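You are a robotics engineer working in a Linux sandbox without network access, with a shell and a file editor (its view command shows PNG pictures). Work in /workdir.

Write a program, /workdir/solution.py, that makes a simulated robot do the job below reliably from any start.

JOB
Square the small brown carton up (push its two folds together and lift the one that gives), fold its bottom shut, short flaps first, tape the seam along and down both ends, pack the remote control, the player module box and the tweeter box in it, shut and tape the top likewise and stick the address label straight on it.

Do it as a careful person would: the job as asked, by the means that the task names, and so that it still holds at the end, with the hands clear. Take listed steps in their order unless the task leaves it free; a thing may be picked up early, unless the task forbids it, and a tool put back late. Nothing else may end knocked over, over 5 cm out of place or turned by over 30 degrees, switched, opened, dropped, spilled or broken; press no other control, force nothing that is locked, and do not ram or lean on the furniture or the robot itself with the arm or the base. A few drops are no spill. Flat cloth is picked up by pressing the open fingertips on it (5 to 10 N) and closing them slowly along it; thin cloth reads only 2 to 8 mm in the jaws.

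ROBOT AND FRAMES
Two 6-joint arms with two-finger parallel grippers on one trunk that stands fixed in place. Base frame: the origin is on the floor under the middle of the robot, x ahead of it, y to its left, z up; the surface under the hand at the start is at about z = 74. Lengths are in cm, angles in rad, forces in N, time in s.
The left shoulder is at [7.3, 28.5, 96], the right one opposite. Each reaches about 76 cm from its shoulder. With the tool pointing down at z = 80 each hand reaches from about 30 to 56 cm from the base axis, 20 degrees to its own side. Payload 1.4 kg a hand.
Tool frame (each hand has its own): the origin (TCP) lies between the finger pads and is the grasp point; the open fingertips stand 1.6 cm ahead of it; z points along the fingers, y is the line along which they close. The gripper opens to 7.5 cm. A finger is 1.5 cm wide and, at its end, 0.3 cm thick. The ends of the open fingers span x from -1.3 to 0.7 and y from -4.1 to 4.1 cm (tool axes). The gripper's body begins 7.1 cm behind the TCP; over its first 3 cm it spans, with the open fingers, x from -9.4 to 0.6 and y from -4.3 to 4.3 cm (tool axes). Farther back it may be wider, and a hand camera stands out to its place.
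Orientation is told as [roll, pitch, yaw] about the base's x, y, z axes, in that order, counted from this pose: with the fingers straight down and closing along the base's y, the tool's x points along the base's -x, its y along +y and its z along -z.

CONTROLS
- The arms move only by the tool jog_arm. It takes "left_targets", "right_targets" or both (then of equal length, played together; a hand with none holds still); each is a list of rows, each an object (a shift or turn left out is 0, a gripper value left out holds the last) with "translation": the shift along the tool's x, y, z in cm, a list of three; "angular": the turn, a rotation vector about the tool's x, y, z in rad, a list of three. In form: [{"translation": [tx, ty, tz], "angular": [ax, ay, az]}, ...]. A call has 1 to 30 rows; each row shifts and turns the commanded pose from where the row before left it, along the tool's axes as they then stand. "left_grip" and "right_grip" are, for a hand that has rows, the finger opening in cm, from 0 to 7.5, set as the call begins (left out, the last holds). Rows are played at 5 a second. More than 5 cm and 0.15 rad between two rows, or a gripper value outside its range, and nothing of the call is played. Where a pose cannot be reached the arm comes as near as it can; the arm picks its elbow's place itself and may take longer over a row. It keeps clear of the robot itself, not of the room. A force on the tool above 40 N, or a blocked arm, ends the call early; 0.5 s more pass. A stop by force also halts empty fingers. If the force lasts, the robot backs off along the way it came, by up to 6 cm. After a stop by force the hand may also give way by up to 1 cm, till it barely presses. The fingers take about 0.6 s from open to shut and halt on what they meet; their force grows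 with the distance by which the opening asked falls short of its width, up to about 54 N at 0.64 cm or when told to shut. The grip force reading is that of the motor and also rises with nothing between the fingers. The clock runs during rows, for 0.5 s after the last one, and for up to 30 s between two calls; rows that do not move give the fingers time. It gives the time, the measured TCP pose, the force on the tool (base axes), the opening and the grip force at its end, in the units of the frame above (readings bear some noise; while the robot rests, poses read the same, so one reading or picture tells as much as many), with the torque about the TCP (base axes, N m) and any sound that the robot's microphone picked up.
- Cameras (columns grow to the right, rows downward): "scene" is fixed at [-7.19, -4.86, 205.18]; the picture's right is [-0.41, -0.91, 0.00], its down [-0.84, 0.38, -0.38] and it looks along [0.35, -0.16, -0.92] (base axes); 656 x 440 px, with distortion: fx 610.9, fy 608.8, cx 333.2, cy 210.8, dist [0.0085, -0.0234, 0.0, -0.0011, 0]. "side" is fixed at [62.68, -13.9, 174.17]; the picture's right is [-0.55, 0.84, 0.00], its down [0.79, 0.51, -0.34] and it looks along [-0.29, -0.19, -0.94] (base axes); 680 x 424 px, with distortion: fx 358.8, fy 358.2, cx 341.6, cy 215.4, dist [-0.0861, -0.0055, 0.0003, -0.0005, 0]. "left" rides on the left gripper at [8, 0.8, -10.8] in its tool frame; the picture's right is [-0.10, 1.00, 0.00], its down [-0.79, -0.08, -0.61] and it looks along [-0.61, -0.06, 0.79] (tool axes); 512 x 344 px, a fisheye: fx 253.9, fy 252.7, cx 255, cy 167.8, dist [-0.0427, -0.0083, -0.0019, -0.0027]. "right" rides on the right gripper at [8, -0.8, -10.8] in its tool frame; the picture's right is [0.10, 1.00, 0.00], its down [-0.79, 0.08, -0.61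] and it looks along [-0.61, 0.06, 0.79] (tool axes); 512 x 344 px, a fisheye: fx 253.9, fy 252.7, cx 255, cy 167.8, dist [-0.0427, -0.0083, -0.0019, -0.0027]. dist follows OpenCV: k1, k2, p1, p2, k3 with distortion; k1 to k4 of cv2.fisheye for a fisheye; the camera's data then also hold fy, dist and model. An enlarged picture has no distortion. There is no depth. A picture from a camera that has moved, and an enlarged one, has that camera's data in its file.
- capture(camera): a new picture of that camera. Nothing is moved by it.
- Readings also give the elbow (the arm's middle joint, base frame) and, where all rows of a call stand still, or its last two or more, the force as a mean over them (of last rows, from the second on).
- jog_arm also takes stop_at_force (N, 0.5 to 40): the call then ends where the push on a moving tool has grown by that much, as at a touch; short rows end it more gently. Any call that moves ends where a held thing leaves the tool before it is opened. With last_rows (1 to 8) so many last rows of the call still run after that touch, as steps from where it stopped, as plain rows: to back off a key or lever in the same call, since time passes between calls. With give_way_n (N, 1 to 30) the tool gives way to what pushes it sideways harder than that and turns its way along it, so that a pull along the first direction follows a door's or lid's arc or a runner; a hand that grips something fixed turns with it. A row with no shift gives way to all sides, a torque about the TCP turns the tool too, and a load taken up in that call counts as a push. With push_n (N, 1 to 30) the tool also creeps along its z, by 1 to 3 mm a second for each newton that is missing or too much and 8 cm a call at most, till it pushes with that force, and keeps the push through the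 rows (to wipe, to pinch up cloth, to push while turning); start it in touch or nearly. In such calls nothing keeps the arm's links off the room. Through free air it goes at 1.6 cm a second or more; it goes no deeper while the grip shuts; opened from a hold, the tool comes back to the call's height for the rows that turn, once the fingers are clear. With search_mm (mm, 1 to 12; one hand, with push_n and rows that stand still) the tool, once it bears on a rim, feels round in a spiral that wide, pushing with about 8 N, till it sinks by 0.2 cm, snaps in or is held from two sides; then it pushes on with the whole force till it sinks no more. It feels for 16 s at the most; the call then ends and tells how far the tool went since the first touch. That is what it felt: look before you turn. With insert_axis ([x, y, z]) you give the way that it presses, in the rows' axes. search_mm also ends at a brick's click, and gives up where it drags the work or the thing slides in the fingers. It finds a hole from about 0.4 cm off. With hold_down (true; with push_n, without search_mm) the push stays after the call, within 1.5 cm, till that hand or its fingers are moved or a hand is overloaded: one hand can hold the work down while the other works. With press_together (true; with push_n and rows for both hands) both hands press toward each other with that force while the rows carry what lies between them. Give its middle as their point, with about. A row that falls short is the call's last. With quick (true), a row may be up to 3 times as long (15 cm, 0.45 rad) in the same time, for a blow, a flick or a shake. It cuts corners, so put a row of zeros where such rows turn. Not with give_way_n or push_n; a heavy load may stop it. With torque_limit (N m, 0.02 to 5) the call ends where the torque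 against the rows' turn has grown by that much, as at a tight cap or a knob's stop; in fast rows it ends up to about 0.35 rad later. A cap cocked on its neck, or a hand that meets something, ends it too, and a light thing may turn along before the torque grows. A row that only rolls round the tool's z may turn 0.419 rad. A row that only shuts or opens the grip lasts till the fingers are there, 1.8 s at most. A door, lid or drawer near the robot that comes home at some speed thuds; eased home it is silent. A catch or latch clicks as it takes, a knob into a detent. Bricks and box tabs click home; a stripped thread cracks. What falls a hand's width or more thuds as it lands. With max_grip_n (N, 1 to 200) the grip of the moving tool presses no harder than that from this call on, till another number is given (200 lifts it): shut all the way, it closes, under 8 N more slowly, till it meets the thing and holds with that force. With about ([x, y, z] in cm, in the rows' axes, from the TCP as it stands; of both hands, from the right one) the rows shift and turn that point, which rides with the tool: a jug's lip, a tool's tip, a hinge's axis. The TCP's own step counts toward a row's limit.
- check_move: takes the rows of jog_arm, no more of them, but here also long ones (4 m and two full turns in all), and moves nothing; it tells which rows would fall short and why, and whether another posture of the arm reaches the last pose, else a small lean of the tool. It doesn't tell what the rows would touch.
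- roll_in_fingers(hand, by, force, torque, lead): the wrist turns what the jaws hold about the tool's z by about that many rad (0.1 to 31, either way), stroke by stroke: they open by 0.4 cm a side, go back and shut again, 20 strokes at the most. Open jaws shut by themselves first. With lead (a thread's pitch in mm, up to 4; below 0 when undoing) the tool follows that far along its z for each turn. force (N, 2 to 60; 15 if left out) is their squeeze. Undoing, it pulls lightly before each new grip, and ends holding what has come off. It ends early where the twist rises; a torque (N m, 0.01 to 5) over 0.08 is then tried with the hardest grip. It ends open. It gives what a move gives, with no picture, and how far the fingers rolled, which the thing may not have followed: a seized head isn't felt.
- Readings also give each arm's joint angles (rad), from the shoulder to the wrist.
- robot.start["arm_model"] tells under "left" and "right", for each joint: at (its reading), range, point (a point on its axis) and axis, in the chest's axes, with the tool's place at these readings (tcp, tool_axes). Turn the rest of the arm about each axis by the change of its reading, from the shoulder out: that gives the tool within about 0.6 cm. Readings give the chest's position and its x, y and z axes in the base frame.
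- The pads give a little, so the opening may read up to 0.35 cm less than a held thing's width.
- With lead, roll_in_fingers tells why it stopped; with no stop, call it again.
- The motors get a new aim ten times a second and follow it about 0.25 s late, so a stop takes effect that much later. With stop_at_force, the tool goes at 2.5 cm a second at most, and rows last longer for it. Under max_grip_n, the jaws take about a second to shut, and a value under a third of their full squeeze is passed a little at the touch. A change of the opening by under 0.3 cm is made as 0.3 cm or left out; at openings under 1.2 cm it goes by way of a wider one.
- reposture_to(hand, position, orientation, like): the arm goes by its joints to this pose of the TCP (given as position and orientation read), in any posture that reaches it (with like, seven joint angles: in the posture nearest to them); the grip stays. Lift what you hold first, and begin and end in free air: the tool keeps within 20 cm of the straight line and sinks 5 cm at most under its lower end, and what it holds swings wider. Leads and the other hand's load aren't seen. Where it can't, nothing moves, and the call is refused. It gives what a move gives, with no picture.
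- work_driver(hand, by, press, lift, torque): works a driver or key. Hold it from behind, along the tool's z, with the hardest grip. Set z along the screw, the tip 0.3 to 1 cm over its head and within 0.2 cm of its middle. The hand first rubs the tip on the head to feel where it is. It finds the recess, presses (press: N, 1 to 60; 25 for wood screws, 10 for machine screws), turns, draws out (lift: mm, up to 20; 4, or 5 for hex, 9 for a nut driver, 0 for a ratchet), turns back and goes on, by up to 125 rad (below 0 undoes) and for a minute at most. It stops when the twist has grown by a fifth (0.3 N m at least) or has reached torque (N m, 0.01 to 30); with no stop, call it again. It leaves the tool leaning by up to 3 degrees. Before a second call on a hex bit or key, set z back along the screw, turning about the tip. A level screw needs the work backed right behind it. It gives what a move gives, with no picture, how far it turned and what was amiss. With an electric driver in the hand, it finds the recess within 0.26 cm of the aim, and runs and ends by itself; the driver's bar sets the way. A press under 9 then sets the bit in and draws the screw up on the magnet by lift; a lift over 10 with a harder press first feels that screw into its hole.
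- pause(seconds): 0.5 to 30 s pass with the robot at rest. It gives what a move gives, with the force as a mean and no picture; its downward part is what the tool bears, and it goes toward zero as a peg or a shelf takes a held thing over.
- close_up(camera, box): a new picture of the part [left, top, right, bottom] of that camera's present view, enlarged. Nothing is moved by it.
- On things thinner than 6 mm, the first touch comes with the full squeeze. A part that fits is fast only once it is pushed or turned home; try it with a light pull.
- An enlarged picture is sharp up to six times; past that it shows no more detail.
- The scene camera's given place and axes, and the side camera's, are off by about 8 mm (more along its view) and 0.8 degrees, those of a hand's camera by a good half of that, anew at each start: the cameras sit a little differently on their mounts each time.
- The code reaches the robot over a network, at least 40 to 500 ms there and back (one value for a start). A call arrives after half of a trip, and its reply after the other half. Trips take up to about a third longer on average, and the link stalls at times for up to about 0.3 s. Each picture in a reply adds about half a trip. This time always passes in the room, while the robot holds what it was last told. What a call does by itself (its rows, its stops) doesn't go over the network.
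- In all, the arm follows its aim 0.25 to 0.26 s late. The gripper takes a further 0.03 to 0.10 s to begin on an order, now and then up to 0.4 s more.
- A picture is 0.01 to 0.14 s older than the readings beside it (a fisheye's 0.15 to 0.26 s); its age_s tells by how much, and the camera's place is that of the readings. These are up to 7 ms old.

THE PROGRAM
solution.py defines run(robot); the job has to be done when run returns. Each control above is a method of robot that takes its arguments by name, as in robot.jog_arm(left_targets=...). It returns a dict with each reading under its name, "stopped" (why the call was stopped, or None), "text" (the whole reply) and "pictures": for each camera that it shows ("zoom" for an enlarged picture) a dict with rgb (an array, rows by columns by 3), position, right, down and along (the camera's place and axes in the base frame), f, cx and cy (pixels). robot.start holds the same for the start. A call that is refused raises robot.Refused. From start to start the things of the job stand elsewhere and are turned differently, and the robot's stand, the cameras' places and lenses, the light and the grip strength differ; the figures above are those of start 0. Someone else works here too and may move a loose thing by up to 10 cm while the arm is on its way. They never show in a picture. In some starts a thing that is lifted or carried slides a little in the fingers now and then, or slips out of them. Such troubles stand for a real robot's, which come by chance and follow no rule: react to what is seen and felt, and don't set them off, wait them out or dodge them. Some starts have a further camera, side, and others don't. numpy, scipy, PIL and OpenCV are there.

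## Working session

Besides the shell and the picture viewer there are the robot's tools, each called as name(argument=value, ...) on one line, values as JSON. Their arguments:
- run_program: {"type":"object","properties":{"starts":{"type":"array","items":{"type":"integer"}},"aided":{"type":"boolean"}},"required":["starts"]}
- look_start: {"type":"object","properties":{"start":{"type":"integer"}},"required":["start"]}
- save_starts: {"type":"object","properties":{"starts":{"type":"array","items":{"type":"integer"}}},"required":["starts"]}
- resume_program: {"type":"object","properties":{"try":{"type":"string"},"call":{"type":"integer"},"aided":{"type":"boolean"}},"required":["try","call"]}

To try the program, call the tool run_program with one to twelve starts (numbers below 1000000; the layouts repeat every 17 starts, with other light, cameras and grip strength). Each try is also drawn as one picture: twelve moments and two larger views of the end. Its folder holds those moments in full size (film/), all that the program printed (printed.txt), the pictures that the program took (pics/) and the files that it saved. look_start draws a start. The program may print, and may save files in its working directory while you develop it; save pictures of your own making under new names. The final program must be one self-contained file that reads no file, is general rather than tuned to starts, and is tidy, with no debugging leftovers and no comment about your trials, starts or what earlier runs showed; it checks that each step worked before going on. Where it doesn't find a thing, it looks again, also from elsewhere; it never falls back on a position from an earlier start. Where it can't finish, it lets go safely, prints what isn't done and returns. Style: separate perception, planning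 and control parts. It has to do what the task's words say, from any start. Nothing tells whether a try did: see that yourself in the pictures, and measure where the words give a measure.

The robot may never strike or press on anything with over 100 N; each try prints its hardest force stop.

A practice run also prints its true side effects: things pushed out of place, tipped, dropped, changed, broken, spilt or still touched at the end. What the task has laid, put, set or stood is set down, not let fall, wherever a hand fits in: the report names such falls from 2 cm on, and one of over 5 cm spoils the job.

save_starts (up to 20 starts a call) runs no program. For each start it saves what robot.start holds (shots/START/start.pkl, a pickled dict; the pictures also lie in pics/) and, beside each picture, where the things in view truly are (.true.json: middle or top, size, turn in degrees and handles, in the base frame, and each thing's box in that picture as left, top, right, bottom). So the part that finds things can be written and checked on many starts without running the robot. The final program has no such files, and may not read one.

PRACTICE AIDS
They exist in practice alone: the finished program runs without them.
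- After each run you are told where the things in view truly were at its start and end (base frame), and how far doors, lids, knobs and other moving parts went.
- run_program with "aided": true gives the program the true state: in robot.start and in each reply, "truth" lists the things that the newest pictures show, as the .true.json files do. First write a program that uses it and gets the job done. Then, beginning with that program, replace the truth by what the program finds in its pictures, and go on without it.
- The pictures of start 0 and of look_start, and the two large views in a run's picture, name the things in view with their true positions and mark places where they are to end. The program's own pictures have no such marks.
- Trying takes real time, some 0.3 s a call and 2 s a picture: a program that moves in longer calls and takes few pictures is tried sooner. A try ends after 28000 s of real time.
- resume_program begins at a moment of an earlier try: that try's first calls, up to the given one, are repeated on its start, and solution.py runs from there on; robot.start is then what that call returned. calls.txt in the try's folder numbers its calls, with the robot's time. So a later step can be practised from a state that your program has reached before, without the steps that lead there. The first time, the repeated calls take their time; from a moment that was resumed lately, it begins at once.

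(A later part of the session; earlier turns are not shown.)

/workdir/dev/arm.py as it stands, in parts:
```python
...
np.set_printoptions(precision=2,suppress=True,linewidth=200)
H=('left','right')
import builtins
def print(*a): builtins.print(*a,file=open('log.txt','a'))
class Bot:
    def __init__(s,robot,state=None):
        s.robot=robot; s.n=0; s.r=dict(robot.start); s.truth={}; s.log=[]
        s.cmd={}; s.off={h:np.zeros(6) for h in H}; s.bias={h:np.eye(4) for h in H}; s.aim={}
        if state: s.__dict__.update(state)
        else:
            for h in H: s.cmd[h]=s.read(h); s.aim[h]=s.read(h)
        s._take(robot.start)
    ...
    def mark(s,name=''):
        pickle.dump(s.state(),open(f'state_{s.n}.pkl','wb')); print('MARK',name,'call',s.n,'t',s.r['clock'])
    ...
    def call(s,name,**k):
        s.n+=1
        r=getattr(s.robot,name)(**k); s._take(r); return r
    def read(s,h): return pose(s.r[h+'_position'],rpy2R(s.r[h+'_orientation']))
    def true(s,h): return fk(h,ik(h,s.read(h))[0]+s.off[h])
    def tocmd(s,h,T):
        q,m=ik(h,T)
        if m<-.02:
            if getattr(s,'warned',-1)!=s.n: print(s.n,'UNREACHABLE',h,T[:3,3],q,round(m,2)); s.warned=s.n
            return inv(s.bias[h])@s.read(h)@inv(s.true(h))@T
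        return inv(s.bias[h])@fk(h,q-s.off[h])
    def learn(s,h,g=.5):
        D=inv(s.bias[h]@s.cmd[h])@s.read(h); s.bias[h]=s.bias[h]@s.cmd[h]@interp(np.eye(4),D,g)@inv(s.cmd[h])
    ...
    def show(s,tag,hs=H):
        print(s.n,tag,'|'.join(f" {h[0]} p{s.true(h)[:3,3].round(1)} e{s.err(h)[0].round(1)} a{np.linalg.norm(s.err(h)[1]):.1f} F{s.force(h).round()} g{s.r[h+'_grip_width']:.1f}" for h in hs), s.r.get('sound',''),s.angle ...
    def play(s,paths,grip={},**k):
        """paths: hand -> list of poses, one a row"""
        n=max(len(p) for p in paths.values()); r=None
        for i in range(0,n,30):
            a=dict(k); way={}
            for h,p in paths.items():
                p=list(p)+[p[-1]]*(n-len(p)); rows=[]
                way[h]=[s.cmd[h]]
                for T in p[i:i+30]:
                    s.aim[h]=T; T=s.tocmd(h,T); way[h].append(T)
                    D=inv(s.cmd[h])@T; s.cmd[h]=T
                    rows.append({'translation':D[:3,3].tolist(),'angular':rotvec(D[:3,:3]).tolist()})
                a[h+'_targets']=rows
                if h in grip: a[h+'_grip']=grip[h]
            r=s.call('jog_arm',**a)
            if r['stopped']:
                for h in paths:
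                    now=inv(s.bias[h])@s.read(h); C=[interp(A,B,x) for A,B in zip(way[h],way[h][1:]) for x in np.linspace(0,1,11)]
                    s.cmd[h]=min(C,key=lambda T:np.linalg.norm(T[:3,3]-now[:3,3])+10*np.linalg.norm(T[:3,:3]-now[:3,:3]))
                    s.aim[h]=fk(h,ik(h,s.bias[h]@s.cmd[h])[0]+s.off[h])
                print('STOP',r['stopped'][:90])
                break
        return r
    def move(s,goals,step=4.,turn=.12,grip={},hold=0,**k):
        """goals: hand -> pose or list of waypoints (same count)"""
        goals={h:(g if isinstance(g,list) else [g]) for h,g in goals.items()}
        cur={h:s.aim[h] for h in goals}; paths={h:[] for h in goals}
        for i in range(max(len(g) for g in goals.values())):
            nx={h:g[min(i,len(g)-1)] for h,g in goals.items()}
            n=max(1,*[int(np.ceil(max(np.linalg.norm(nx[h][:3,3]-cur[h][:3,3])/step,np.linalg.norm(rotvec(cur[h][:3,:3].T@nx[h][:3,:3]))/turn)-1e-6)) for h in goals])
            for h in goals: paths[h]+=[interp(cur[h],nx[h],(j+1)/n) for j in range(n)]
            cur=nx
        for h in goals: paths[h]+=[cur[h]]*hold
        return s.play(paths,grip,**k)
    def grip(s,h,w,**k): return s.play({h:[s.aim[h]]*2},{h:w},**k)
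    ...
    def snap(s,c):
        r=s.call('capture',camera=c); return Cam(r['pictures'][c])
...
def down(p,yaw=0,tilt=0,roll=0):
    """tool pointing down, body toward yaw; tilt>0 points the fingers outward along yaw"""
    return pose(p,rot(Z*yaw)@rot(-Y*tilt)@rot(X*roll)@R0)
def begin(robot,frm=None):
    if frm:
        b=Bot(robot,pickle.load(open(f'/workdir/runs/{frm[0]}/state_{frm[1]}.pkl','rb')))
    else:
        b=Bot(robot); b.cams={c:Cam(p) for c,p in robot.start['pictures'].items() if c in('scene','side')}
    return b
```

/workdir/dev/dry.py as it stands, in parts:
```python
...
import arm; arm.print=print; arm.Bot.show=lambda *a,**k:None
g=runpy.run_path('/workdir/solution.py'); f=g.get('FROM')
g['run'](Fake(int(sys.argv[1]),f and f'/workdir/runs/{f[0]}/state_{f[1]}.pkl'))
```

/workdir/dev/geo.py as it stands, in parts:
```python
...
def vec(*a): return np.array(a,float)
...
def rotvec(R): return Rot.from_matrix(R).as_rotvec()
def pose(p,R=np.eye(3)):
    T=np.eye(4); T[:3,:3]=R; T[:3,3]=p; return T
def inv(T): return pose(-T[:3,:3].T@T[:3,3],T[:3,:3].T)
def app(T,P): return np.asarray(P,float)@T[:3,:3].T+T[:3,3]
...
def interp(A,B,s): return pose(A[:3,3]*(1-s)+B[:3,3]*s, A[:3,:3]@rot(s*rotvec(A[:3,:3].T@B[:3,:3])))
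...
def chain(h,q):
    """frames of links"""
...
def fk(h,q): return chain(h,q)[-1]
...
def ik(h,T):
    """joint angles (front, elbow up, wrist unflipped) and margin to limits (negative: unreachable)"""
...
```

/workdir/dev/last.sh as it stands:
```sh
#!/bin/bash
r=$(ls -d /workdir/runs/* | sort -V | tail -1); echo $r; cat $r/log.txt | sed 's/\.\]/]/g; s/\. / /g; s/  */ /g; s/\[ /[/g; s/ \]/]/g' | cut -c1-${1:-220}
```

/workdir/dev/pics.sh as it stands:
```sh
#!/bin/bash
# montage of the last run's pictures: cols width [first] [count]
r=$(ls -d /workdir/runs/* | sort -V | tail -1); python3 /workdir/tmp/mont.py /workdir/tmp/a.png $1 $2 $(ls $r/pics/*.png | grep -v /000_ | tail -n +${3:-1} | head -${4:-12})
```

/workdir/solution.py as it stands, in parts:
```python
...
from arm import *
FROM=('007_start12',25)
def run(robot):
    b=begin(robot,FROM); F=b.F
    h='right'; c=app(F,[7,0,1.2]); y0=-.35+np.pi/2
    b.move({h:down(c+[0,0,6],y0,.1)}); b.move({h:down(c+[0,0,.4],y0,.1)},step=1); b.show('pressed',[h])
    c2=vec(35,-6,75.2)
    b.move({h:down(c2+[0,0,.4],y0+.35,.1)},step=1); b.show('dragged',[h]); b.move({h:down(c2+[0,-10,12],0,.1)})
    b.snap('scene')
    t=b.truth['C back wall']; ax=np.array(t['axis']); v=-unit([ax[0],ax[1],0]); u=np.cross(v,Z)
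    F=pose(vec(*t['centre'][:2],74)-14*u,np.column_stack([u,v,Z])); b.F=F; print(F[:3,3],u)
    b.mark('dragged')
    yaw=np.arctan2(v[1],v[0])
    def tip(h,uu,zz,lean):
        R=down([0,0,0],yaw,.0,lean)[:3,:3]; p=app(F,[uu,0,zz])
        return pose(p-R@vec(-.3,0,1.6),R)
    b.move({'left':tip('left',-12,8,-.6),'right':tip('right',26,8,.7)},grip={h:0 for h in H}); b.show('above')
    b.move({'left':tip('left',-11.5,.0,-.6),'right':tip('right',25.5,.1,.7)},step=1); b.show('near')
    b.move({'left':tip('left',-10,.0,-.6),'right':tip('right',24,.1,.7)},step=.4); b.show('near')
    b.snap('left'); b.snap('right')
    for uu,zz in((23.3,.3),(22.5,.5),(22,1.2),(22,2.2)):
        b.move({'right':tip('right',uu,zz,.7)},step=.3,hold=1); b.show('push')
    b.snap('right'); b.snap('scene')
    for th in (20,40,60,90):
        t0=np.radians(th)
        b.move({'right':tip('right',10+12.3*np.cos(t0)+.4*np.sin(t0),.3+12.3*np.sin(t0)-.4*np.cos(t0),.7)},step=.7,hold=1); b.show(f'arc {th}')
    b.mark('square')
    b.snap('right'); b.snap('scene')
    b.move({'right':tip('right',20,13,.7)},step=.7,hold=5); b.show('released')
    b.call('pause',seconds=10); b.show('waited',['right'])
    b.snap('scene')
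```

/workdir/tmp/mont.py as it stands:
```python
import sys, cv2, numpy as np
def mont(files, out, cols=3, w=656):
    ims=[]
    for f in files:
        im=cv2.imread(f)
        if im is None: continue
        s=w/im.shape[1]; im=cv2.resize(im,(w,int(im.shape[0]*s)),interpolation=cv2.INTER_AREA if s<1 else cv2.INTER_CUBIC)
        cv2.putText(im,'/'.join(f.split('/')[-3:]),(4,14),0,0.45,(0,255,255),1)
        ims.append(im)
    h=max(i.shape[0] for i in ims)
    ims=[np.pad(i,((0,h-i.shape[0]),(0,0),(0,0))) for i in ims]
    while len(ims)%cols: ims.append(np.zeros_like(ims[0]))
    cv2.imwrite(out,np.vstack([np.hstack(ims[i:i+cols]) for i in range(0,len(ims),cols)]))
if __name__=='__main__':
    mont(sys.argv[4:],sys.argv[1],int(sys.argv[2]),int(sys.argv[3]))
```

View /workdir/tmp/a.png

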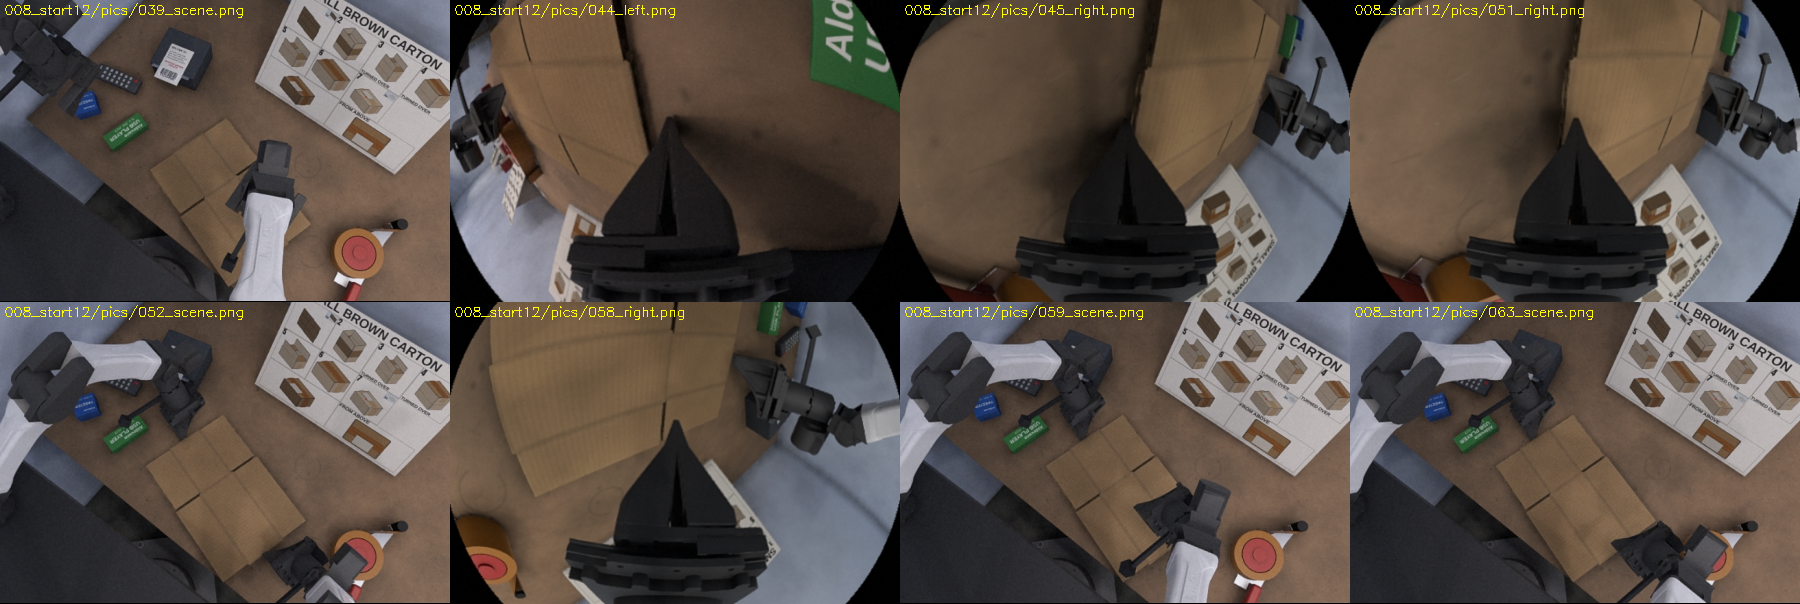

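```bash
cd /workdir; python3 - <<'E'
s=open('dev/arm.py').read()
s=s.replace("""            r=s.call('jog_arm',**a)
""","""            r=s.call('jog_arm',**a)
            if not r['stopped']: pickle.dump({h:(s.bias[h]@s.cmd[h],s.read(h),r[h+'_ft_force'],r[h+'_torque']) for h in H},open('hist.pkl','ab'))
""")
open('dev/arm.py','w').write(s)
s=open('solution.py').read()
a=s.index("    h='right'; c=app"); e=s.index("    yaw=np.arctan2")
s=s[:a]+"    v=F[:3,1]\n"+s[e:]
s=s.replace("('007_start12',25)","('008_start12',30)")
a=s.index("    b.move({'left':tip('left',-11.5"); e=s.index("    b.mark('square')")
s=s[:a]+"""    b.move({'left':tip('left',-11.5,.6,-.6),'right':tip('right',25.5,.2,.7)},step=1); b.show('near')
    b.move({'left':tip('left',-10,.5,-.6),'right':tip('right',24,.2,.7)},step=.4); b.show('near')
    for d in(1,2,3):
        b.move({'left':tip('left',-10+d,.2,-.6),'right':tip('right',24-d,.2,.7)},step=.3,hold=1); b.show(f'push {d}')
    for zz in(1,2,3):
        b.move({'right':tip('right',21,zz,.7)},step=.3,hold=1); b.show(f'lift {zz}')
    b.snap('right'); b.snap('left'); b.snap('scene')
    for th in (20,40,60,90):
        t0=np.radians(th)
        b.move({'left':tip('left',-9,.2,-.6),'right':tip('right',10+11.5*np.cos(t0)+.4*np.sin(t0),.3+11.5*np.sin(t0)-.4*np.cos(t0),.7)},step=.7,hold=1); b.show(f'arc {th}')
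"""+s[e:]
open('solution.py','w').write(s)
E
python3 dev/dry.py 12; cat runs/008_start12/calls.txt | sed -n '24,31p'
```

```text
MARK square call 46 t 55.1
24 41.2 s capture
25 42.5 s jog_arm
26 45.7 s jog_arm
27 47.8 s jog_arm
28 51.3 s jog_arm
29 55.1 s jog_arm
30 55.5 s capture
31 58.1 s jog_arm
```

resume_program(try="008_start12", call=30, aided=true)

```text
start 12: the program ran to its end; ended at 103 s after 21 calls; force stops 0; side effects: pk carton right is still touched; pk carton left is still touched; picture: runs/009_start12/film.png
truly, at the start (base frame, cm): remote control middle [46.0, 34.4, 74.9], turned -169.0 degrees; small brown carton inside top [45.6, 2.7, 81.3], turned -110.0 degrees; player module box middle [35.8, 23.0, 75.4], turned 163.0 degrees; tweeter box middle [35.4, 35.7, 75.8], turned 145.0 degrees; address label middle [55.7, 22.3, 81.5], turned -79.0 degrees; small brown carton back bottom flap middle [37.0, -9.1, 75.1], turned to 0.0 degrees (shut 90.0, open 0.0); small brown carton right bottom flap middle [36.4, -12.1, 74.4], turned to -0.0 degrees (shut 90.0, open 0.0); small brown carton front bottom flap middle [41.7, 4.1, 74.2], turned to 0.0 degrees (shut 90.0, open 0.0); small brown carton left bottom flap middle [43.1, 6.8, 74.8], turned to 0.0 degrees (shut 90.0, open 0.0); small brown carton back wall middle [44.9, -11.9, 75.1], turned to 178.0 degrees (shut 90.0, open 0.0); small brown carton left wall middle [50.6, 4.1, 74.8], turned to 2.0 degrees (shut 90.0, open 0.0); label feeder middle [58.9, 22.9, 77.7], turned -79.0 degrees; small brown carton back top flap middle [52.8, -14.7, 75.1], turned to 0.0 degrees (shut 90.0, open 0.0); small brown carton front top flap middle [57.5, -1.5, 74.2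], turned to 0.0 degrees (shut 90.0, open 0.0); small brown carton left top flap middle [58.2, 1.4, 74.8], turned to 0.0 degrees (shut 90.0, open 0.0); red tape gun middle [39.8, -39.8, 76.9], turned 7.0 degrees
truly, at the end (base frame, cm): small brown carton middle [40.4, 1.0, 77.9], turned -109.0 degrees; remote control middle [46.0, 34.4, 74.9], turned -169.0 degrees; small brown carton inside top [37.2, 5.0, 84.5], turned -109.0 degrees; player module box middle [35.8, 23.0, 75.4], turned 163.0 degrees; tweeter box middle [35.4, 35.7, 75.8], turned 145.0 degrees; address label middle [55.7, 22.3, 81.5], turned -78.0 degrees; small brown carton left wall middle [41.4, 3.9, 77.4], turned to 2.0 degrees (shut 90.0, open 0.0); small brown carton right wall middle [35.1, -13.8, 84.4], turned to 2.0 degrees (shut 90.0, open 0.0); small brown carton left bottom flap middle [33.8, 6.5, 77.3], turned to 0.0 degrees (shut 90.0, open 0.0); small brown carton right bottom flap middle [27.6, -11.1, 84.3], turned to -0.1 degrees (shut 90.0, open 0.0); small brown carton back wall middle [36.1, -10.9, 83.9], turned to 178.0 degrees (shut 90.0, open 0.0); small brown carton left top flap middle [48.9, 1.3, 77.4], turned to 0.0 degrees (shut 90.0, open 0.0); small brown carton right top flap middle [42.7, -16.4, 84.5], turned to -0.0 degrees (shut 90.0, open 0.0); small brown carton front bottom flap middle [32.4, 3.8, 77.8], turned to 0.1 degrees (shut 90.0, open 0.0); small brown carton back bottom flap middle [28.2, -8.2, 83.8], turned to 0.5 degrees (shut 90.0, open 0.0); small brown carton front top flap middle [48.3, -1.7, 78.0], turned to -0.0 degrees (shut 90.0, open 0.0)
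truly, parts that move: small brown carton back bottom flap turns from 90 (shut) to 0 (open) degrees: 0 at the start, 0 to 0.5 on the way, 0.5 at the end; small brown carton right bottom flap turns from 90 (shut) to 0 (open) degrees: -0 at the start, -0.1 to -0 on the way, -0.1 at the end; small brown carton front bottom flap turns from 90 (shut) to 0 (open) degrees: 0 at the start, 0 to 0.1 on the way, 0.1 at the end; small brown carton left bottom flap turns from 90 (shut) to 0 (open) degrees: 0 at the start, 0 to 0 on the way, 0 at the end; small brown carton back wall turns from 90 (shut) to 0 (open) degrees: 178 at the start, 178 to 178 on the way, 178 at the end; small brown carton left wall turns from 90 (shut) to 0 (open) degrees: 2 at the start, 2 to 2 on the way, 2 at the end; small brown carton back top flap turns from 90 (shut) to 0 (open) degrees: 0 at the start, 0 to 0 on the way, 0 at the end; small brown carton front top flap turns from 90 (shut) to 0 (open) degrees: 0 at the start, 0 to 0 on the way, -0 at the end
```

```bash
cd /workdir; dev/last.sh; dev/pics.sh 3 500
```

```text
/workdir/runs/009_start12
31 above l p[43.2 12 83.2] e[-0.2 0.2 -0.1] a0.8 F[-10 2 1] g0.0| r p[30.7 -26.2 83] e[0 -0.1 -0.2] a0.6 F[-1 1 2] g0.0 Lw=2
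32 near l p[43.5 11.5 76.1] e[0.2 0.2 0.2] a0.4 F[-7 1 3] g0.0| r p[30.9 -25.8 75.4] e[0.1 -0.3 -0.1] a0.5 F[-1 0 2] g0.0 Lw=2
33 near l p[43 10.1 75.8] e[0.3 0.2 -0] a0.4 F[-6 2 1] g0.0| r p[31.4 -24.3 75.4] e[0.1 -0.1 -0.1] a0.1 F[0 -2 -1] g0.0 Lw=2
34 push 1 l p[43 9.5 75.7] e[0.5 0.6 0.2] a0.4 F[3 1 1] g0.0| r p[31.6 -23.7 75.2] e[0 -0.4 -0.2] a0.9 F[0 -2 0] g0.0 Lw=2
35 push 2 l p[42.9 9.5 75.7] e[0.8 1.5 0.2] a1.4 F[4 5 3] g0.0| r p[31.6 -23.5 75.1] e[-0.3 -1.3 -0.3] a2.5 F[-2 -12 4] g0.0 Lw=2
36 push 3 l p[42.9 9.4 75.7] e[1.1 2.3 0.2] a3.0 F[3 7 4] g0.0| r p[31.6 -23.4 75.2] e[-0.6 -2.1 -0.2] a4.4 F[-5 -17 10] g0.0 Lw=2
37 lift 1 l p[42.9 9.4 75.7] e[1.1 2.4 0.2] a3.0 F[4 7 5] g0.0| r p[31.6 -23.4 75.2] e[-0.6 -2 -1] a5.3 F[-2 -13 3] g0.0 Lw=2
38 lift 2 l p[42.9 9.4 75.7] e[1.1 2.4 0.2] a3.0 F[3 8 5] g0.0| r p[31.4 -23.3 75.6] e[-0.9 -2 -1.6] a6.4 F[-2 -8 -2] g0.0 Lw=2
39 lift 3 l p[42.9 9.4 75.7] e[1.1 2.4 0.2] a3.0 F[4 7 5] g0.0| r p[31.5 -23.3 76.6] e[-0.8 -1.9 -1.6] a6.3 F[-2 -6 -1] g0.0 Lw=2
43 arc 20 l p[43 9.8 75.7] e[0.6 0.9 0.2] a2.3 F[-2 2 4] g0.0| r p[31.5 -22.9 77.6] e[-0.8 -1.6 -1.4] a5.5 F[-2 -5 -1] g0.0 Lw=2 Rw=2
44 arc 40 l p[43.2 10.1 75.7] e[0.7 1.1 0.2] a2.4 F[-2 4 3] g0.0| r p[31.4 -22 80.7] e[-1.5 -2.5 -1.9] a8.2 F[-3 -9 1] g0.0 Lw=2 Rw=2
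45 arc 60 l p[43.4 10.6 75.7] e[1 1.7 0.2] a2.9 F[0 6 4] g0.0| r p[31 -20.7 82.2] e[-2.8 -4 -3.1] a13.5 F[-7 -14 1] g0.0 Lw=2 Rw=2
46 arc 90 l p[44.2 12.3 75.7] e[1.8 3.3 0.2] a5.9 F[1 9 6] g0.0| r p[30.7 -17.9 82.7] e[-4.9 -6.6 -4.3] a21.5 F[-11 -20 3] g0.0 Lw=2 Rw=2
MARK square call 46 t 85.0
49 released l p[43.5 10 75.9] e[1 1.1 0.4] a3.1 F[-1 3 2] g0.0| r p[32.5 -20.6 87.9] e[-0 -0.3 -0.4] a1.4 F[1 -0 -0] g0.0 Lw=2 Rw=2
50 waited r p[32.5 -20.6 87.9] e[-0 -0.3 -0.4] a1.4 F[1 -0 0] g0.0 Lw=2 Rw=2
```

View /workdir/tmp/a.png

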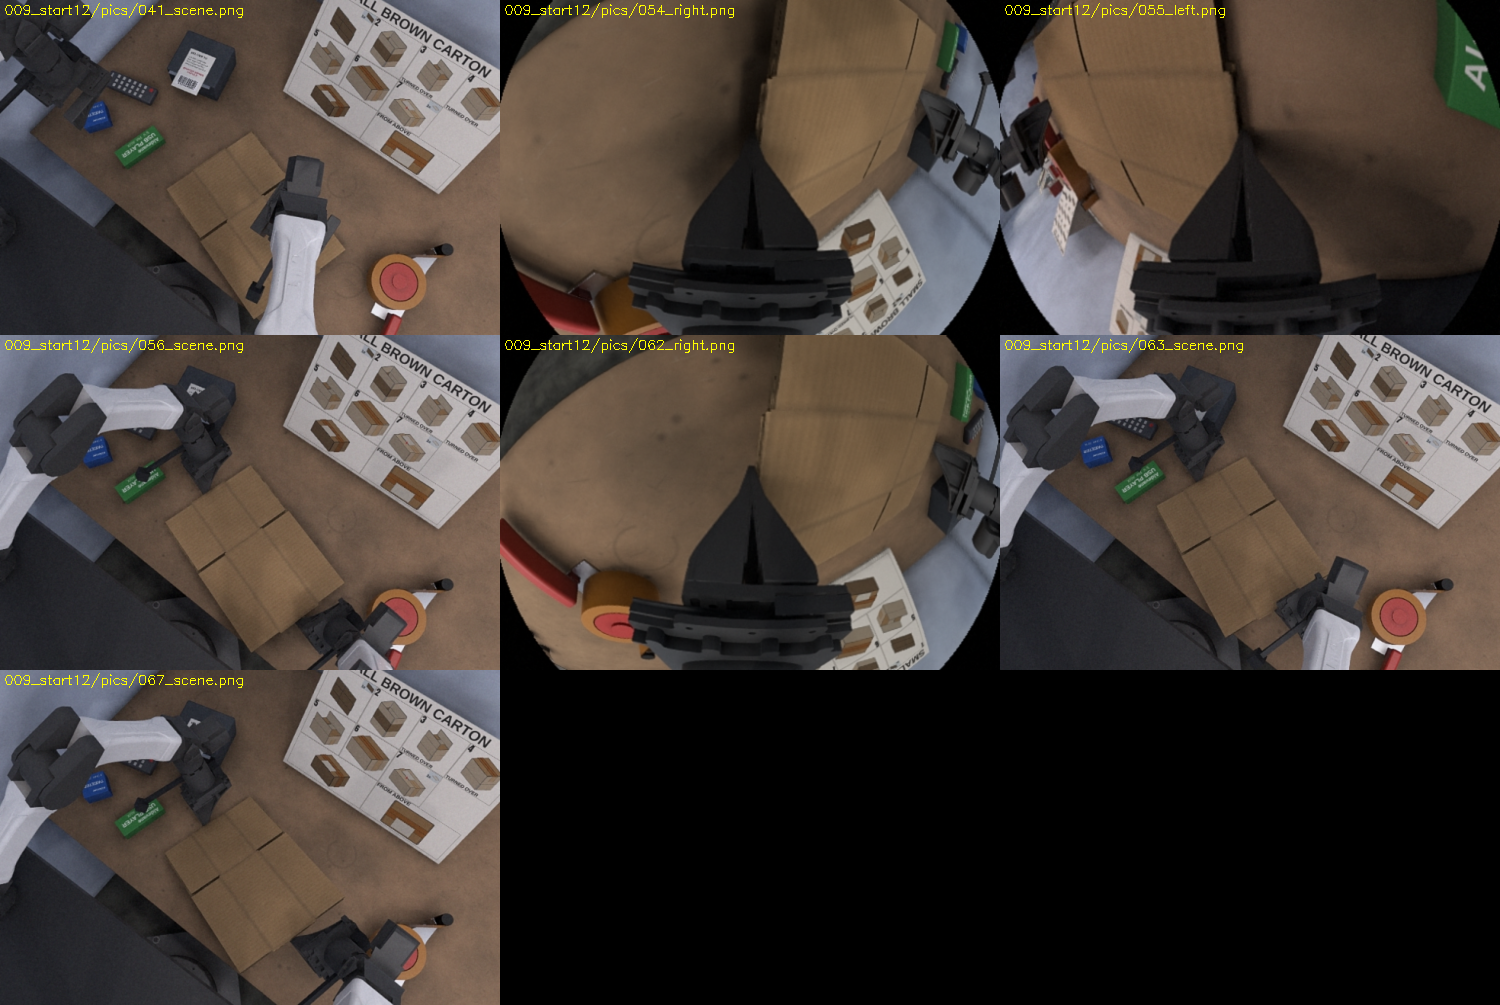

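```bash
cd /workdir; cat >> dev/geo.py <<'E'
def jac(h,q,p=None):
    """6x6 jacobian (m, rad) at point p (default TCP)"""
    F=chain(h,q); p=F[6][:3,3] if p is None else p
    ax=[F[0][:3,2],F[1][:3,1],F[2][:3,1],F[3][:3,1],F[4][:3,0],F[5][:3,2]]
    return np.array([np.r_[np.cross(a,p-f[:3,3])/100,a] for a,f in zip(ax,F)]).T
E
cat > tmp/kid.py <<'E'
import sys; sys.path.insert(0,'dev')
from geo import *
import pickle
np.set_printoptions(precision=2,suppress=True,linewidth=200)
D=[]
for r in sys.argv[1:]:
    f=open(f'runs/{r}/hist.pkl','rb')
    while True:
        try: d=pickle.load(f)
        except EOFError: break
        for h,(C,T,F,M) in d.items():
            q=ik(h,T)[0]; D.append((ik(h,C)[0]-q,-jac(h,q).T@np.r_[F,M]))
D=np.array(D)
for j in range(6):
    a,b=np.polyfit(D[:,0,j],D[:,1,j],1); print(j,'K',a.round(1),'b',b.round(2),'res',np.std(D[:,1,j]-a*D[:,0,j]-b).round(2),'range',np.ptp(D[:,0,j]).round(3))
E
python3 tmp/kid.py 009_start12
```

```text
0 K 69.8 b 0.03 res 0.44 range 0.112
1 K 65.1 b 0.67 res 0.81 range 0.037
2 K 74.5 b -0.74 res 0.78 range 0.077
3 K 9.4 b -0.13 res 0.72 range 0.257
4 K 11.0 b -0.03 res 0.26 range 0.349
5 K 10.6 b 0.02 res 0.09 range 0.119
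```

```bash
cd /workdir; python3 - <<'E'
s=open('dev/arm.py').read()
s=s.replace("def tocmd(s,h,T):","def tocmd(s,h,T,w=None):")
s=s.replace("return inv(s.bias[h])@fk(h,q-s.off[h])","return inv(s.bias[h])@fk(h,q-s.off[h]+s.flex(h,q,w))")
s=s.replace("    def learn(","""    def flex(s,h,q,w):
        if w is None: return 0
        d=jac(h,q).T@w/K
        if np.abs((q+d)[3:5]).max()>1.53 and getattr(s,'warned',-1)!=s.n: print(s.n,'FLEX LIMIT',h,q+d); s.warned=s.n
        return d
    def learn(""")
s=s.replace("H=('left','right')\n","H=('left','right'); K=vec(80,80,80,10,10,10)\n",1)
s=s.replace("""                for T in p[i:i+30]:
                    s.aim[h]=T; T=s.tocmd(h,T); way[h].append(T)
""","""                for T in p[i:i+30]:
                    if isinstance(T,tuple): T,s.w[h]=T
                    s.aim[h]=T; T=s.tocmd(h,T,s.w[h]); way[h].append(T)
""")
s=s.replace("s.aim[h]=fk(h,ik(h,s.bias[h]@s.cmd[h])[0]+s.off[h])","q=ik(h,s.bias[h]@s.cmd[h])[0]+s.off[h]; s.aim[h]=fk(h,q-s.flex(h,ik(h,s.true(h))[0],s.w[h]))")
s=s.replace("s.aim={}\n","s.aim={}; s.w={h:np.zeros(6) for h in H}\n")
a=s.index("        cur={h:s.aim[h] for"); e=s.index("        return s.play(paths,grip,**k)")
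s=s[:a]+"""        cur={h:(s.aim[h],s.w[h]) for h in goals}; paths={h:[] for h in goals}
        for i in range(max(len(g) for g in goals.values())):
            nx={h:g[min(i,len(g)-1)] for h,g in goals.items()}
            nx={h:g if isinstance(g,tuple) else (g,cur[h][1]) for h,g in nx.items()}
            n=1
            for h in goals:
                A,B=s.tocmd(h,*cur[h]),s.tocmd(h,*nx[h])
                n=max(n,int(np.ceil(max(np.linalg.norm(A[:3,3]-B[:3,3])/step,np.linalg.norm(rotvec(A[:3,:3].T@B[:3,:3]))/turn)-1e-6)))
            for h in goals: paths[h]+=[(interp(cur[h][0],nx[h][0],x),cur[h][1]*(1-x)+nx[h][1]*x) for x in np.arange(1,n+1)/n]
            cur=nx
        for h in goals: paths[h]+=[cur[h]]*hold
"""+s[e:]
s+='''TIP=vec(-.3,0,1.6)
def push(T,F,at=TIP):
    """pose with the force F (base axes) exerted at the tool point at"""
    F=np.asarray(F,float); return (T,np.r_[F,np.cross(T[:3,:3]@at/100,F)])
'''
open('dev/arm.py','w').write(s)
E
cat > solution.py <<'E'
import sys; sys.path.insert(0,'/workdir/dev'); sys.dont_write_bytecode=True
from arm import *
FROM=('008_start12',30)
def run(robot):
    b=begin(robot,FROM); F=b.F
    u,v=F[:3,0],F[:3,1]; yaw=np.arctan2(v[1],v[0])
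    def tip(h,uu,zz):
        R=down([0,0,0],yaw,.0,{'left':-.8,'right':.8}[h])[:3,:3]; p=app(F,[uu,0,zz])
        return pose(p-R@TIP,R)
    b.move({'left':tip('left',-12,8),'right':tip('right',26,8)},grip={h:0 for h in H}); b.show('above')
    b.move({'left':tip('left',-11.5,.5),'right':tip('right',25.5,.3)},step=1)
    b.move({'left':push(tip('left',-10.2,.3),4*u),'right':push(tip('right',24.2,.3),-4*u)},step=.5); b.show('near')
    b.move({'left':push(tip('left',-10.2,.3),8*u),'right':push(tip('right',24.2,.3),-8*u)},step=.5); b.show('8')
    b.move({'right':push(tip('right',24.2,2.3),-8*u+.5*Z)},step=.5); b.show('lift')
    b.mark('lifted'); b.snap('scene')
    for f in(11,14,17,20,23,26,30):
        b.move({'left':push(tip('left',-10.2,.3),f*u),'right':push(tip('right',24.2,2.3),f*(-u-.06*Z))},step=.4,hold=2); b.show(f'{f} N')
        if b.truth['C left wall']['now']>8: break
    b.mark('gave')
    b.snap('right'); b.snap('left'); b.snap('scene')
E
python3 dev/dry.py 12
```

```text
MARK lifted call 35 t 55.1
MARK gave call 43 t 55.1
```

resume_program(try="008_start12", call=30, aided=true)

```text
start 12: the program ran to its end; ended at 84 s after 16 calls; force stops 0; side effects: none; picture: runs/010_start12/film.png
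truly, at the start (base frame, cm): remote control middle [46.0, 34.4, 74.9], turned -169.0 degrees; small brown carton inside top [45.6, 2.7, 81.3], turned -110.0 degrees; player module box middle [35.8, 23.0, 75.4], turned 163.0 degrees; tweeter box middle [35.4, 35.7, 75.8], turned 145.0 degrees; address label middle [55.7, 22.3, 81.5], turned -79.0 degrees; small brown carton back bottom flap middle [37.0, -9.1, 75.1], turned to 0.0 degrees (shut 90.0, open 0.0); small brown carton right bottom flap middle [36.4, -12.1, 74.4], turned to -0.0 degrees (shut 90.0, open 0.0); small brown carton front bottom flap middle [41.7, 4.1, 74.2], turned to 0.0 degrees (shut 90.0, open 0.0); small brown carton left bottom flap middle [43.1, 6.8, 74.8], turned to 0.0 degrees (shut 90.0, open 0.0); small brown carton back wall middle [44.9, -11.9, 75.1], turned to 178.0 degrees (shut 90.0, open 0.0); small brown carton left wall middle [50.6, 4.1, 74.8], turned to 2.0 degrees (shut 90.0, open 0.0); label feeder middle [58.9, 22.9, 77.7], turned -79.0 degrees; small brown carton back top flap middle [52.8, -14.7, 75.1], turned to 0.0 degrees (shut 90.0, open 0.0); small brown carton front top flap middle [57.5, -1.5, 74.2], turned to 0.0 degrees (shut 90.0, open 0.0); small brown carton left top flap middle [58.2, 1.4, 74.8], turned to 0.0 degrees (shut 90.0, open 0.0); red tape gun middle [39.8, -39.8, 76.9], turned 7.0 degrees
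truly, at the end (base frame, cm): small brown carton middle [39.8, 0.3, 74.2], turned -109.0 degrees; remote control middle [46.0, 34.4, 74.9], turned -169.0 degrees; small brown carton inside top [35.8, 1.6, 81.3], turned -109.0 degrees; player module box middle [35.8, 23.0, 75.4], turned 163.0 degrees; tweeter box middle [35.4, 35.7, 75.8], turned 145.0 degrees; address label middle [55.7, 22.3, 81.5], turned -79.0 degrees; small brown carton left wall middle [40.8, 3.1, 74.8], turned to 2.0 degrees (shut 90.0, open 0.0); small brown carton left bottom flap middle [33.2, 5.7, 74.8], turned to 0.0 degrees (shut 90.0, open 0.0); small brown carton front bottom flap middle [31.9, 3.0, 74.2], turned to 0.1 degrees (shut 90.0, open 0.0); small brown carton right wall middle [34.4, -15.8, 74.4], turned to 2.0 degrees (shut 90.0, open 0.0); small brown carton back wall middle [35.3, -13.0, 75.1], turned to 178.0 degrees (shut 90.0, open 0.0); small brown carton right bottom flap middle [26.8, -13.3, 74.4], turned to -0.1 degrees (shut 90.0, open 0.0); small brown carton back bottom flap middle [27.4, -10.3, 75.0], turned to 0.5 degrees (shut 90.0, open 0.0); small brown carton left top flap middle [48.4, 0.6, 74.8], turned to 0.0 degrees (shut 90.0, open 0.0); small brown carton front top flap middle [47.8, -2.4, 74.2], turned to 0.0 degrees (shut 90.0, open 0.0); small brown carton right top flap middle [41.9, -18.4, 74.4], turned to -0.0 degrees (shut 90.0, open 0.0)
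truly, parts that move: small brown carton back bottom flap turns from 90 (shut) to 0 (open) degrees: 0 at the start, 0 to 0.5 on the way, 0.5 at the end; small brown carton right bottom flap turns from 90 (shut) to 0 (open) degrees: -0 at the start, -0.1 to -0 on the way, -0.1 at the end; small brown carton front bottom flap turns from 90 (shut) to 0 (open) degrees: 0 at the start, 0 to 0.1 on the way, 0.1 at the end; small brown carton left bottom flap turns from 90 (shut) to 0 (open) degrees: 0 at the start, 0 to 0 on the way, 0 at the end; small brown carton back wall turns from 90 (shut) to 0 (open) degrees: 178 at the start, 178 to 178 on the way, 178 at the end; small brown carton left wall turns from 90 (shut) to 0 (open) degrees: 2 at the start, 2 to 2 on the way, 2 at the end; small brown carton back top flap turns from 90 (shut) to 0 (open) degrees: 0 at the start, 0 to 0 on the way, 0 at the end; small brown carton front top flap turns from 90 (shut) to 0 (open) degrees: 0 at the start, 0 to 0 on the way, 0 at the end
```

```bash
cd /workdir; dev/last.sh; dev/pics.sh 3 500 3
```

```text
/workdir/runs/010_start12
31 above l p[43.3 12.3 82.9] e[-0.2 0.3 -0.2] a0.9 F[-11 1 2] g0.0| r p[30.8 -26.1 83] e[0.2 0 -0.2] a0.4 F[-4 3 2] g0.0 Lw=2
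33 near l p[43.8 10.2 78.4] e[0.9 -0.1 3] a2.6 F[-1 7 10] g0.0| r p[31.4 -23.8 75.8] e[0.2 0.6 0.4] a2.3 F[0 -2 -1] g0.0 Lw=2
34 8 l p[41.5 7.8 76.5] e[-1.5 -2.5 1.1] a6.0 F[-4 -0 0] g0.0| r p[31.5 -23 76.5] e[0.3 1.5 1.1] a5.7 F[-2 3 2] g0.0 Lw=2
35 lift l p[41.5 7.8 76.5] e[-1.4 -2.5 1.1] a5.9 F[-1 1 0] g0.0| r p[31.5 -22.8 78.5] e[0.3 1.7 1.1] a6.0 F[2 -2 -4] g0.0 Lw=2
MARK lifted call 35 t 66.6
37 11 N l p[41 6.9 77] e[-1.9 -3.4 1.6] a8.2 F[1 1 -0] g0.0| r p[31.7 -22.4 78.9] e[0.5 2 1.5] a7.1 F[1 -1 -1] g0.0 Lw=2
38 14 N l p[40.2 6 77.5] e[-2.7 -4.3 2.1] a10.7 F[0 0 -1] g0.0| r p[31.7 -21.9 79.4] e[0.5 2.6 2] a9.1 F[0 -2 -1] g0.0 Lw=2
39 17 N l p[39.8 5 78.1] e[-3.1 -5.3 2.7] a13.1 F[1 0 0] g0.0| r p[31.8 -21.4 79.9] e[0.6 3.1 2.5] a11.1 F[0 -0 -1] g0.0 Lw=2
40 20 N l p[39.3 4.2 78.6] e[-3.7 -6.1 3.2] a15.4 F[2 -0 -0] g0.0| r p[31.7 -20.9 80.5] e[0.5 3.6 3.1] a13.4 F[1 0 -1] g0.0 Lw=2
41 23 N l p[38.7 3.3 79.3] e[-4.2 -7 3.9] a17.8 F[-1 0 1] g0.0| r p[31.9 -20.3 81] e[0.7 4.1 3.6] a15.5 F[1 -1 0] g0.0 Lw=2
42 26 N l p[38.2 2.5 79.9] e[-4.7 -7.8 4.5] a20.1 F[1 0 1] g0.0| r p[31.8 -19.9 81.5] e[0.6 4.6 4.1] a17.3 F[1 -2 -0] g0.0 Lw=2
43 30 N l p[37.3 1.5 80.5] e[-5.6 -8.8 5.1] a23.5 F[0 0 -1] g0.0| r p[31.8 -19.3 82.2] e[0.6 5.2 4.8] a20.1 F[2 -1 -1] g0.0 Lw=2
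MARK gave call 43 t 81.5
```

View /workdir/tmp/a.png

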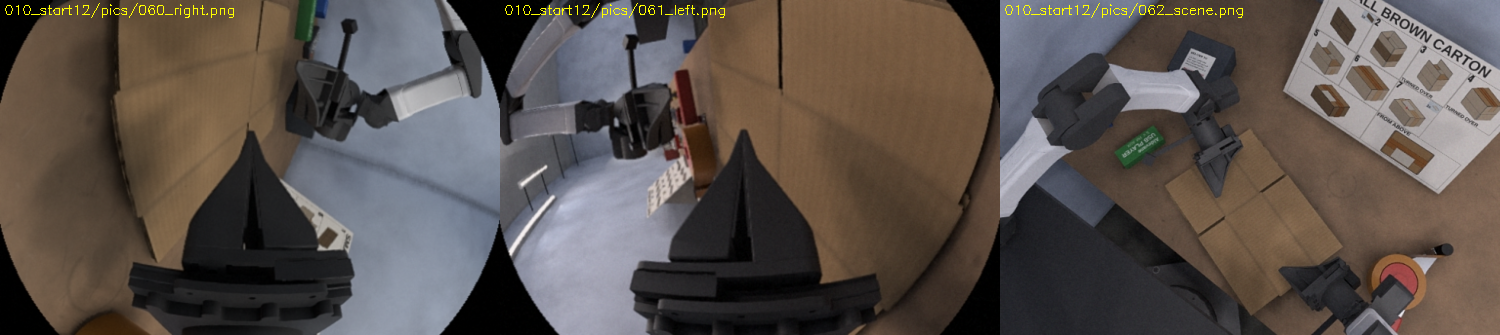

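```bash
cd /workdir; cat > solution.py <<'E'
import sys; sys.path.insert(0,'/workdir/dev'); sys.dont_write_bytecode=True
from arm import *
FROM=('008_start12',30)
def run(robot):
    b=begin(robot,FROM); F=b.F
    u,v=F[:3,0],F[:3,1]; yaw=np.arctan2(v[1],v[0])
    def tip(h,uu,zz):
        R=down([0,0,0],yaw,.0,{'left':-.4,'right':.3}[h])[:3,:3]; p=app(F,[uu,0,zz])
        return pose(p-R@TIP,R)
    b.move({'left':tip('left',-12,8),'right':tip('right',26,8)},grip={h:0 for h in H}); b.show('above')
    b.move({'left':tip('left',-11.5,.4),'right':tip('right',25.5,.2)},step=1); b.show('down')
    b.move({'left':tip('left',-9.7,.3),'right':tip('right',23.7,.1)},step=.5); b.show('near')
    b.move({'left':push(tip('left',-10.2,.3),4*u-1*Z),'right':push(tip('right',24.2,.2),-4*u-1*Z)},step=.5); b.show('4')
    b.move({'left':push(tip('left',-10.2,.3),9*u-2*Z),'right':push(tip('right',24.2,.2),-9*u-1*Z)},step=.5); b.show('9')
    b.move({'right':push(tip('right',24.2,1.5),-9*u+.5*Z)},step=.5); b.show('lift')
    b.mark('lifted'); b.snap('right'); b.snap('left')
    for f in(12,15,18,21,24,27,30):
        b.move({'left':push(tip('left',-10.2,.3),f*u-Z),'right':push(tip('right',24.2,1.5),f*(-u-.03*Z))},step=.4,hold=2); b.show(f'{f} N')
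        if b.truth['C left wall']['now']>8: break
    b.mark('gave')
    b.snap('right'); b.snap('left'); b.snap('scene')
E
python3 dev/dry.py 12
```

```text
MARK lifted call 36 t 55.1
MARK gave call 45 t 55.1
```

resume_program(try="008_start12", call=30, aided=true)

```text
start 12: the program ran to its end; ended at 86 s after 18 calls; force stops 0; side effects: pk carton is still touched; pk carton right is still touched; picture: runs/011_start12/film.png
truly, at the start (base frame, cm): remote control middle [46.0, 34.4, 74.9], turned -169.0 degrees; small brown carton inside top [45.6, 2.7, 81.3], turned -110.0 degrees; player module box middle [35.8, 23.0, 75.4], turned 163.0 degrees; tweeter box middle [35.4, 35.7, 75.8], turned 145.0 degrees; address label middle [55.7, 22.3, 81.5], turned -79.0 degrees; small brown carton back bottom flap middle [37.0, -9.1, 75.1], turned to 0.0 degrees (shut 90.0, open 0.0); small brown carton right bottom flap middle [36.4, -12.1, 74.4], turned to -0.0 degrees (shut 90.0, open 0.0); small brown carton front bottom flap middle [41.7, 4.1, 74.2], turned to 0.0 degrees (shut 90.0, open 0.0); small brown carton left bottom flap middle [43.1, 6.8, 74.8], turned to 0.0 degrees (shut 90.0, open 0.0); small brown carton back wall middle [44.9, -11.9, 75.1], turned to 178.0 degrees (shut 90.0, open 0.0); small brown carton left wall middle [50.6, 4.1, 74.8], turned to 2.0 degrees (shut 90.0, open 0.0); label feeder middle [58.9, 22.9, 77.7], turned -79.0 degrees; small brown carton back top flap middle [52.8, -14.7, 75.1], turned to 0.0 degrees (shut 90.0, open 0.0); small brown carton front top flap middle [57.5, -1.5, 74.2], turned to 0.0 degrees (shut 90.0, open 0.0); small brown carton left top flap middle [58.2, 1.4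, 74.8], turned to 0.0 degrees (shut 90.0, open 0.0); red tape gun middle [39.8, -39.8, 76.9], turned 7.0 degrees
truly, at the end (base frame, cm): small brown carton middle [39.6, -0.3, 74.6], turned -108.0 degrees; remote control middle [46.0, 34.4, 74.9], turned -169.0 degrees; small brown carton inside top [35.7, 1.3, 81.8], turned -108.0 degrees; player module box middle [35.8, 23.0, 75.4], turned 163.0 degrees; tweeter box middle [35.4, 35.7, 75.8], turned 145.0 degrees; address label middle [55.7, 22.3, 81.5], turned -79.0 degrees; small brown carton left wall middle [40.5, 2.6, 75.1], turned to 2.0 degrees (shut 90.0, open 0.0); small brown carton right wall middle [34.3, -16.4, 75.6], turned to 2.0 degrees (shut 90.0, open 0.0); small brown carton right bottom flap middle [26.8, -13.9, 75.6], turned to -0.1 degrees (shut 90.0, open 0.0); small brown carton left bottom flap middle [32.9, 5.1, 75.1], turned to 0.0 degrees (shut 90.0, open 0.0); small brown carton back wall middle [35.3, -13.5, 76.1], turned to 178.0 degrees (shut 90.0, open 0.0); small brown carton left top flap middle [48.1, 0.2, 75.1], turned to 0.0 degrees (shut 90.0, open 0.0); small brown carton back bottom flap middle [27.3, -10.9, 76.1], turned to 0.5 degrees (shut 90.0, open 0.0); small brown carton front bottom flap middle [31.6, 2.3, 74.6], turned to 0.1 degrees (shut 90.0, open 0.0); small brown carton front top flap middle [47.6, -2.8, 74.6], turned to 0.0 degrees (shut 90.0, open 0.0); small brown carton back top flap middle [43.3, -16.1, 76.1], turned to 0.0 degrees (shut 90.0, open 0.0)
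truly, parts that move: small brown carton back bottom flap turns from 90 (shut) to 0 (open) degrees: 0 at the start, 0 to 0.5 on the way, 0.5 at the end; small brown carton right bottom flap turns from 90 (shut) to 0 (open) degrees: -0 at the start, -0.1 to -0 on the way, -0.1 at the end; small brown carton front bottom flap turns from 90 (shut) to 0 (open) degrees: 0 at the start, 0 to 0.1 on the way, 0.1 at the end; small brown carton left bottom flap turns from 90 (shut) to 0 (open) degrees: 0 at the start, 0 to 0 on the way, 0 at the end; small brown carton back wall turns from 90 (shut) to 0 (open) degrees: 178 at the start, 178 to 178 on the way, 178 at the end; small brown carton left wall turns from 90 (shut) to 0 (open) degrees: 2 at the start, 2 to 2 on the way, 2 at the end; small brown carton back top flap turns from 90 (shut) to 0 (open) degrees: 0 at the start, 0 to 0 on the way, 0 at the end; small brown carton front top flap turns from 90 (shut) to 0 (open) degrees: 0 at the start, 0 to 0 on the way, 0 at the end
```

```bash
cd /workdir; dev/last.sh; dev/pics.sh 3 500 2
```

```text
/workdir/runs/011_start12
31 above l p[43.1 11.8 83.3] e[-0.2 0.3 -0.2] a0.9 F[-11 3 0] g0.0| r p[30.8 -25.6 83.2] e[-0.1 -0.1 -0.3] a0.5 F[2 0 -0] g0.0 Lw=2
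32 down l p[43.4 11.2 76.1] e[0.2 0.1 0.2] a0.2 F[3 -1 1] g0.0| r p[31.1 -25.2 75.7] e[0.1 -0.2 -0.1] a0.5 F[-0 0 3] g0.0 Lw=2
33 near l p[42.8 9.4 75.9] e[0.2 0.1 0.1] a0.2 F[-0 1 0] g0.0| r p[31.5 -23.4 75.5] e[-0.1 -0.1 -0.1] a0.3 F[-2 -1 0] g0.0 Lw=2
34 4 l p[42.6 9.2 75.8] e[-0.1 -0.6 -0] a1.0 F[-1 2 1] g0.0| r p[31.7 -23.4 75.6] e[0.3 0.5 -0.2] a1.0 F[-5 0 2] g0.0 Lw=2
35 9 l p[42.5 9.1 75.8] e[-0.2 -0.8 0.1] a1.4 F[5 6 2] g0.0| r p[31.7 -23.2 75.6] e[0.3 0.6 -0.1] a1.6 F[-1 -6 -2] g0.0 Lw=2
36 lift l p[42.5 9.1 75.8] e[-0.2 -0.7 0] a1.3 F[4 7 2] g0.0| r p[31.7 -23.2 77] e[0.3 0.6 -0] a2.0 F[1 -7 -4] g0.0 Lw=2
MARK lifted call 36 t 67.6
39 12 N l p[42.5 9 75.9] e[-0.2 -0.8 0.1] a1.6 F[2 10 0] g0.0| r p[31.7 -23.1 77.1] e[0.3 0.7 0.1] a2.2 F[-3 -11 -1] g0.0 Lw=2 Rw=2
40 15 N l p[42.5 9 75.9] e[-0.3 -0.9 0.1] a1.9 F[-4 13 2] g0.0| r p[31.7 -23.1 77.1] e[0.3 0.8 0.1] a2.4 F[-3 -11 0] g0.0 Lw=2 Rw=2
41 18 N l p[42.4 8.9 75.9] e[-0.3 -0.9 0.1] a2.0 F[-1 16 2] g0.0| r p[31.7 -23 77.1] e[0.3 0.8 0.1] a2.6 F[-4 -14 1] g0.0 Lw=2 Rw=2
42 21 N l p[42.4 8.8 75.9] e[-0.3 -1 0.2] a2.2 F[4 18 1] g0.0| r p[31.7 -22.9 77.2] e[0.3 0.9 0.2] a2.8 F[-7 -17 0] g0.0 Lw=2 Rw=2
43 24 N l p[42.4 8.7 76] e[-0.4 -1.1 0.2] a2.3 F[6 22 1] g0.0| r p[31.8 -22.9 77.2] e[0.3 1 0.2] a3.0 F[-7 -21 1] g0.0 Lw=2 Rw=2
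44 27 N l p[42.3 8.7 76] e[-0.4 -1.1 0.2] a2.6 F[10 22 0] g0.0| r p[31.8 -22.8 77.2] e[0.4 1 0.2] a3.2 F[-7 -24 0] g0.0 Lw=2 Rw=2
45 30 N l p[42.3 8.6 76] e[-0.4 -1.2 0.2] a2.7 F[11 26 0] g0.0| r p[31.8 -22.7 77.3] e[0.4 1.1 0.3] a3.4 F[-10 -26 1] g0.0 Lw=2 Rw=2
MARK gave call 45 t 84.2
```

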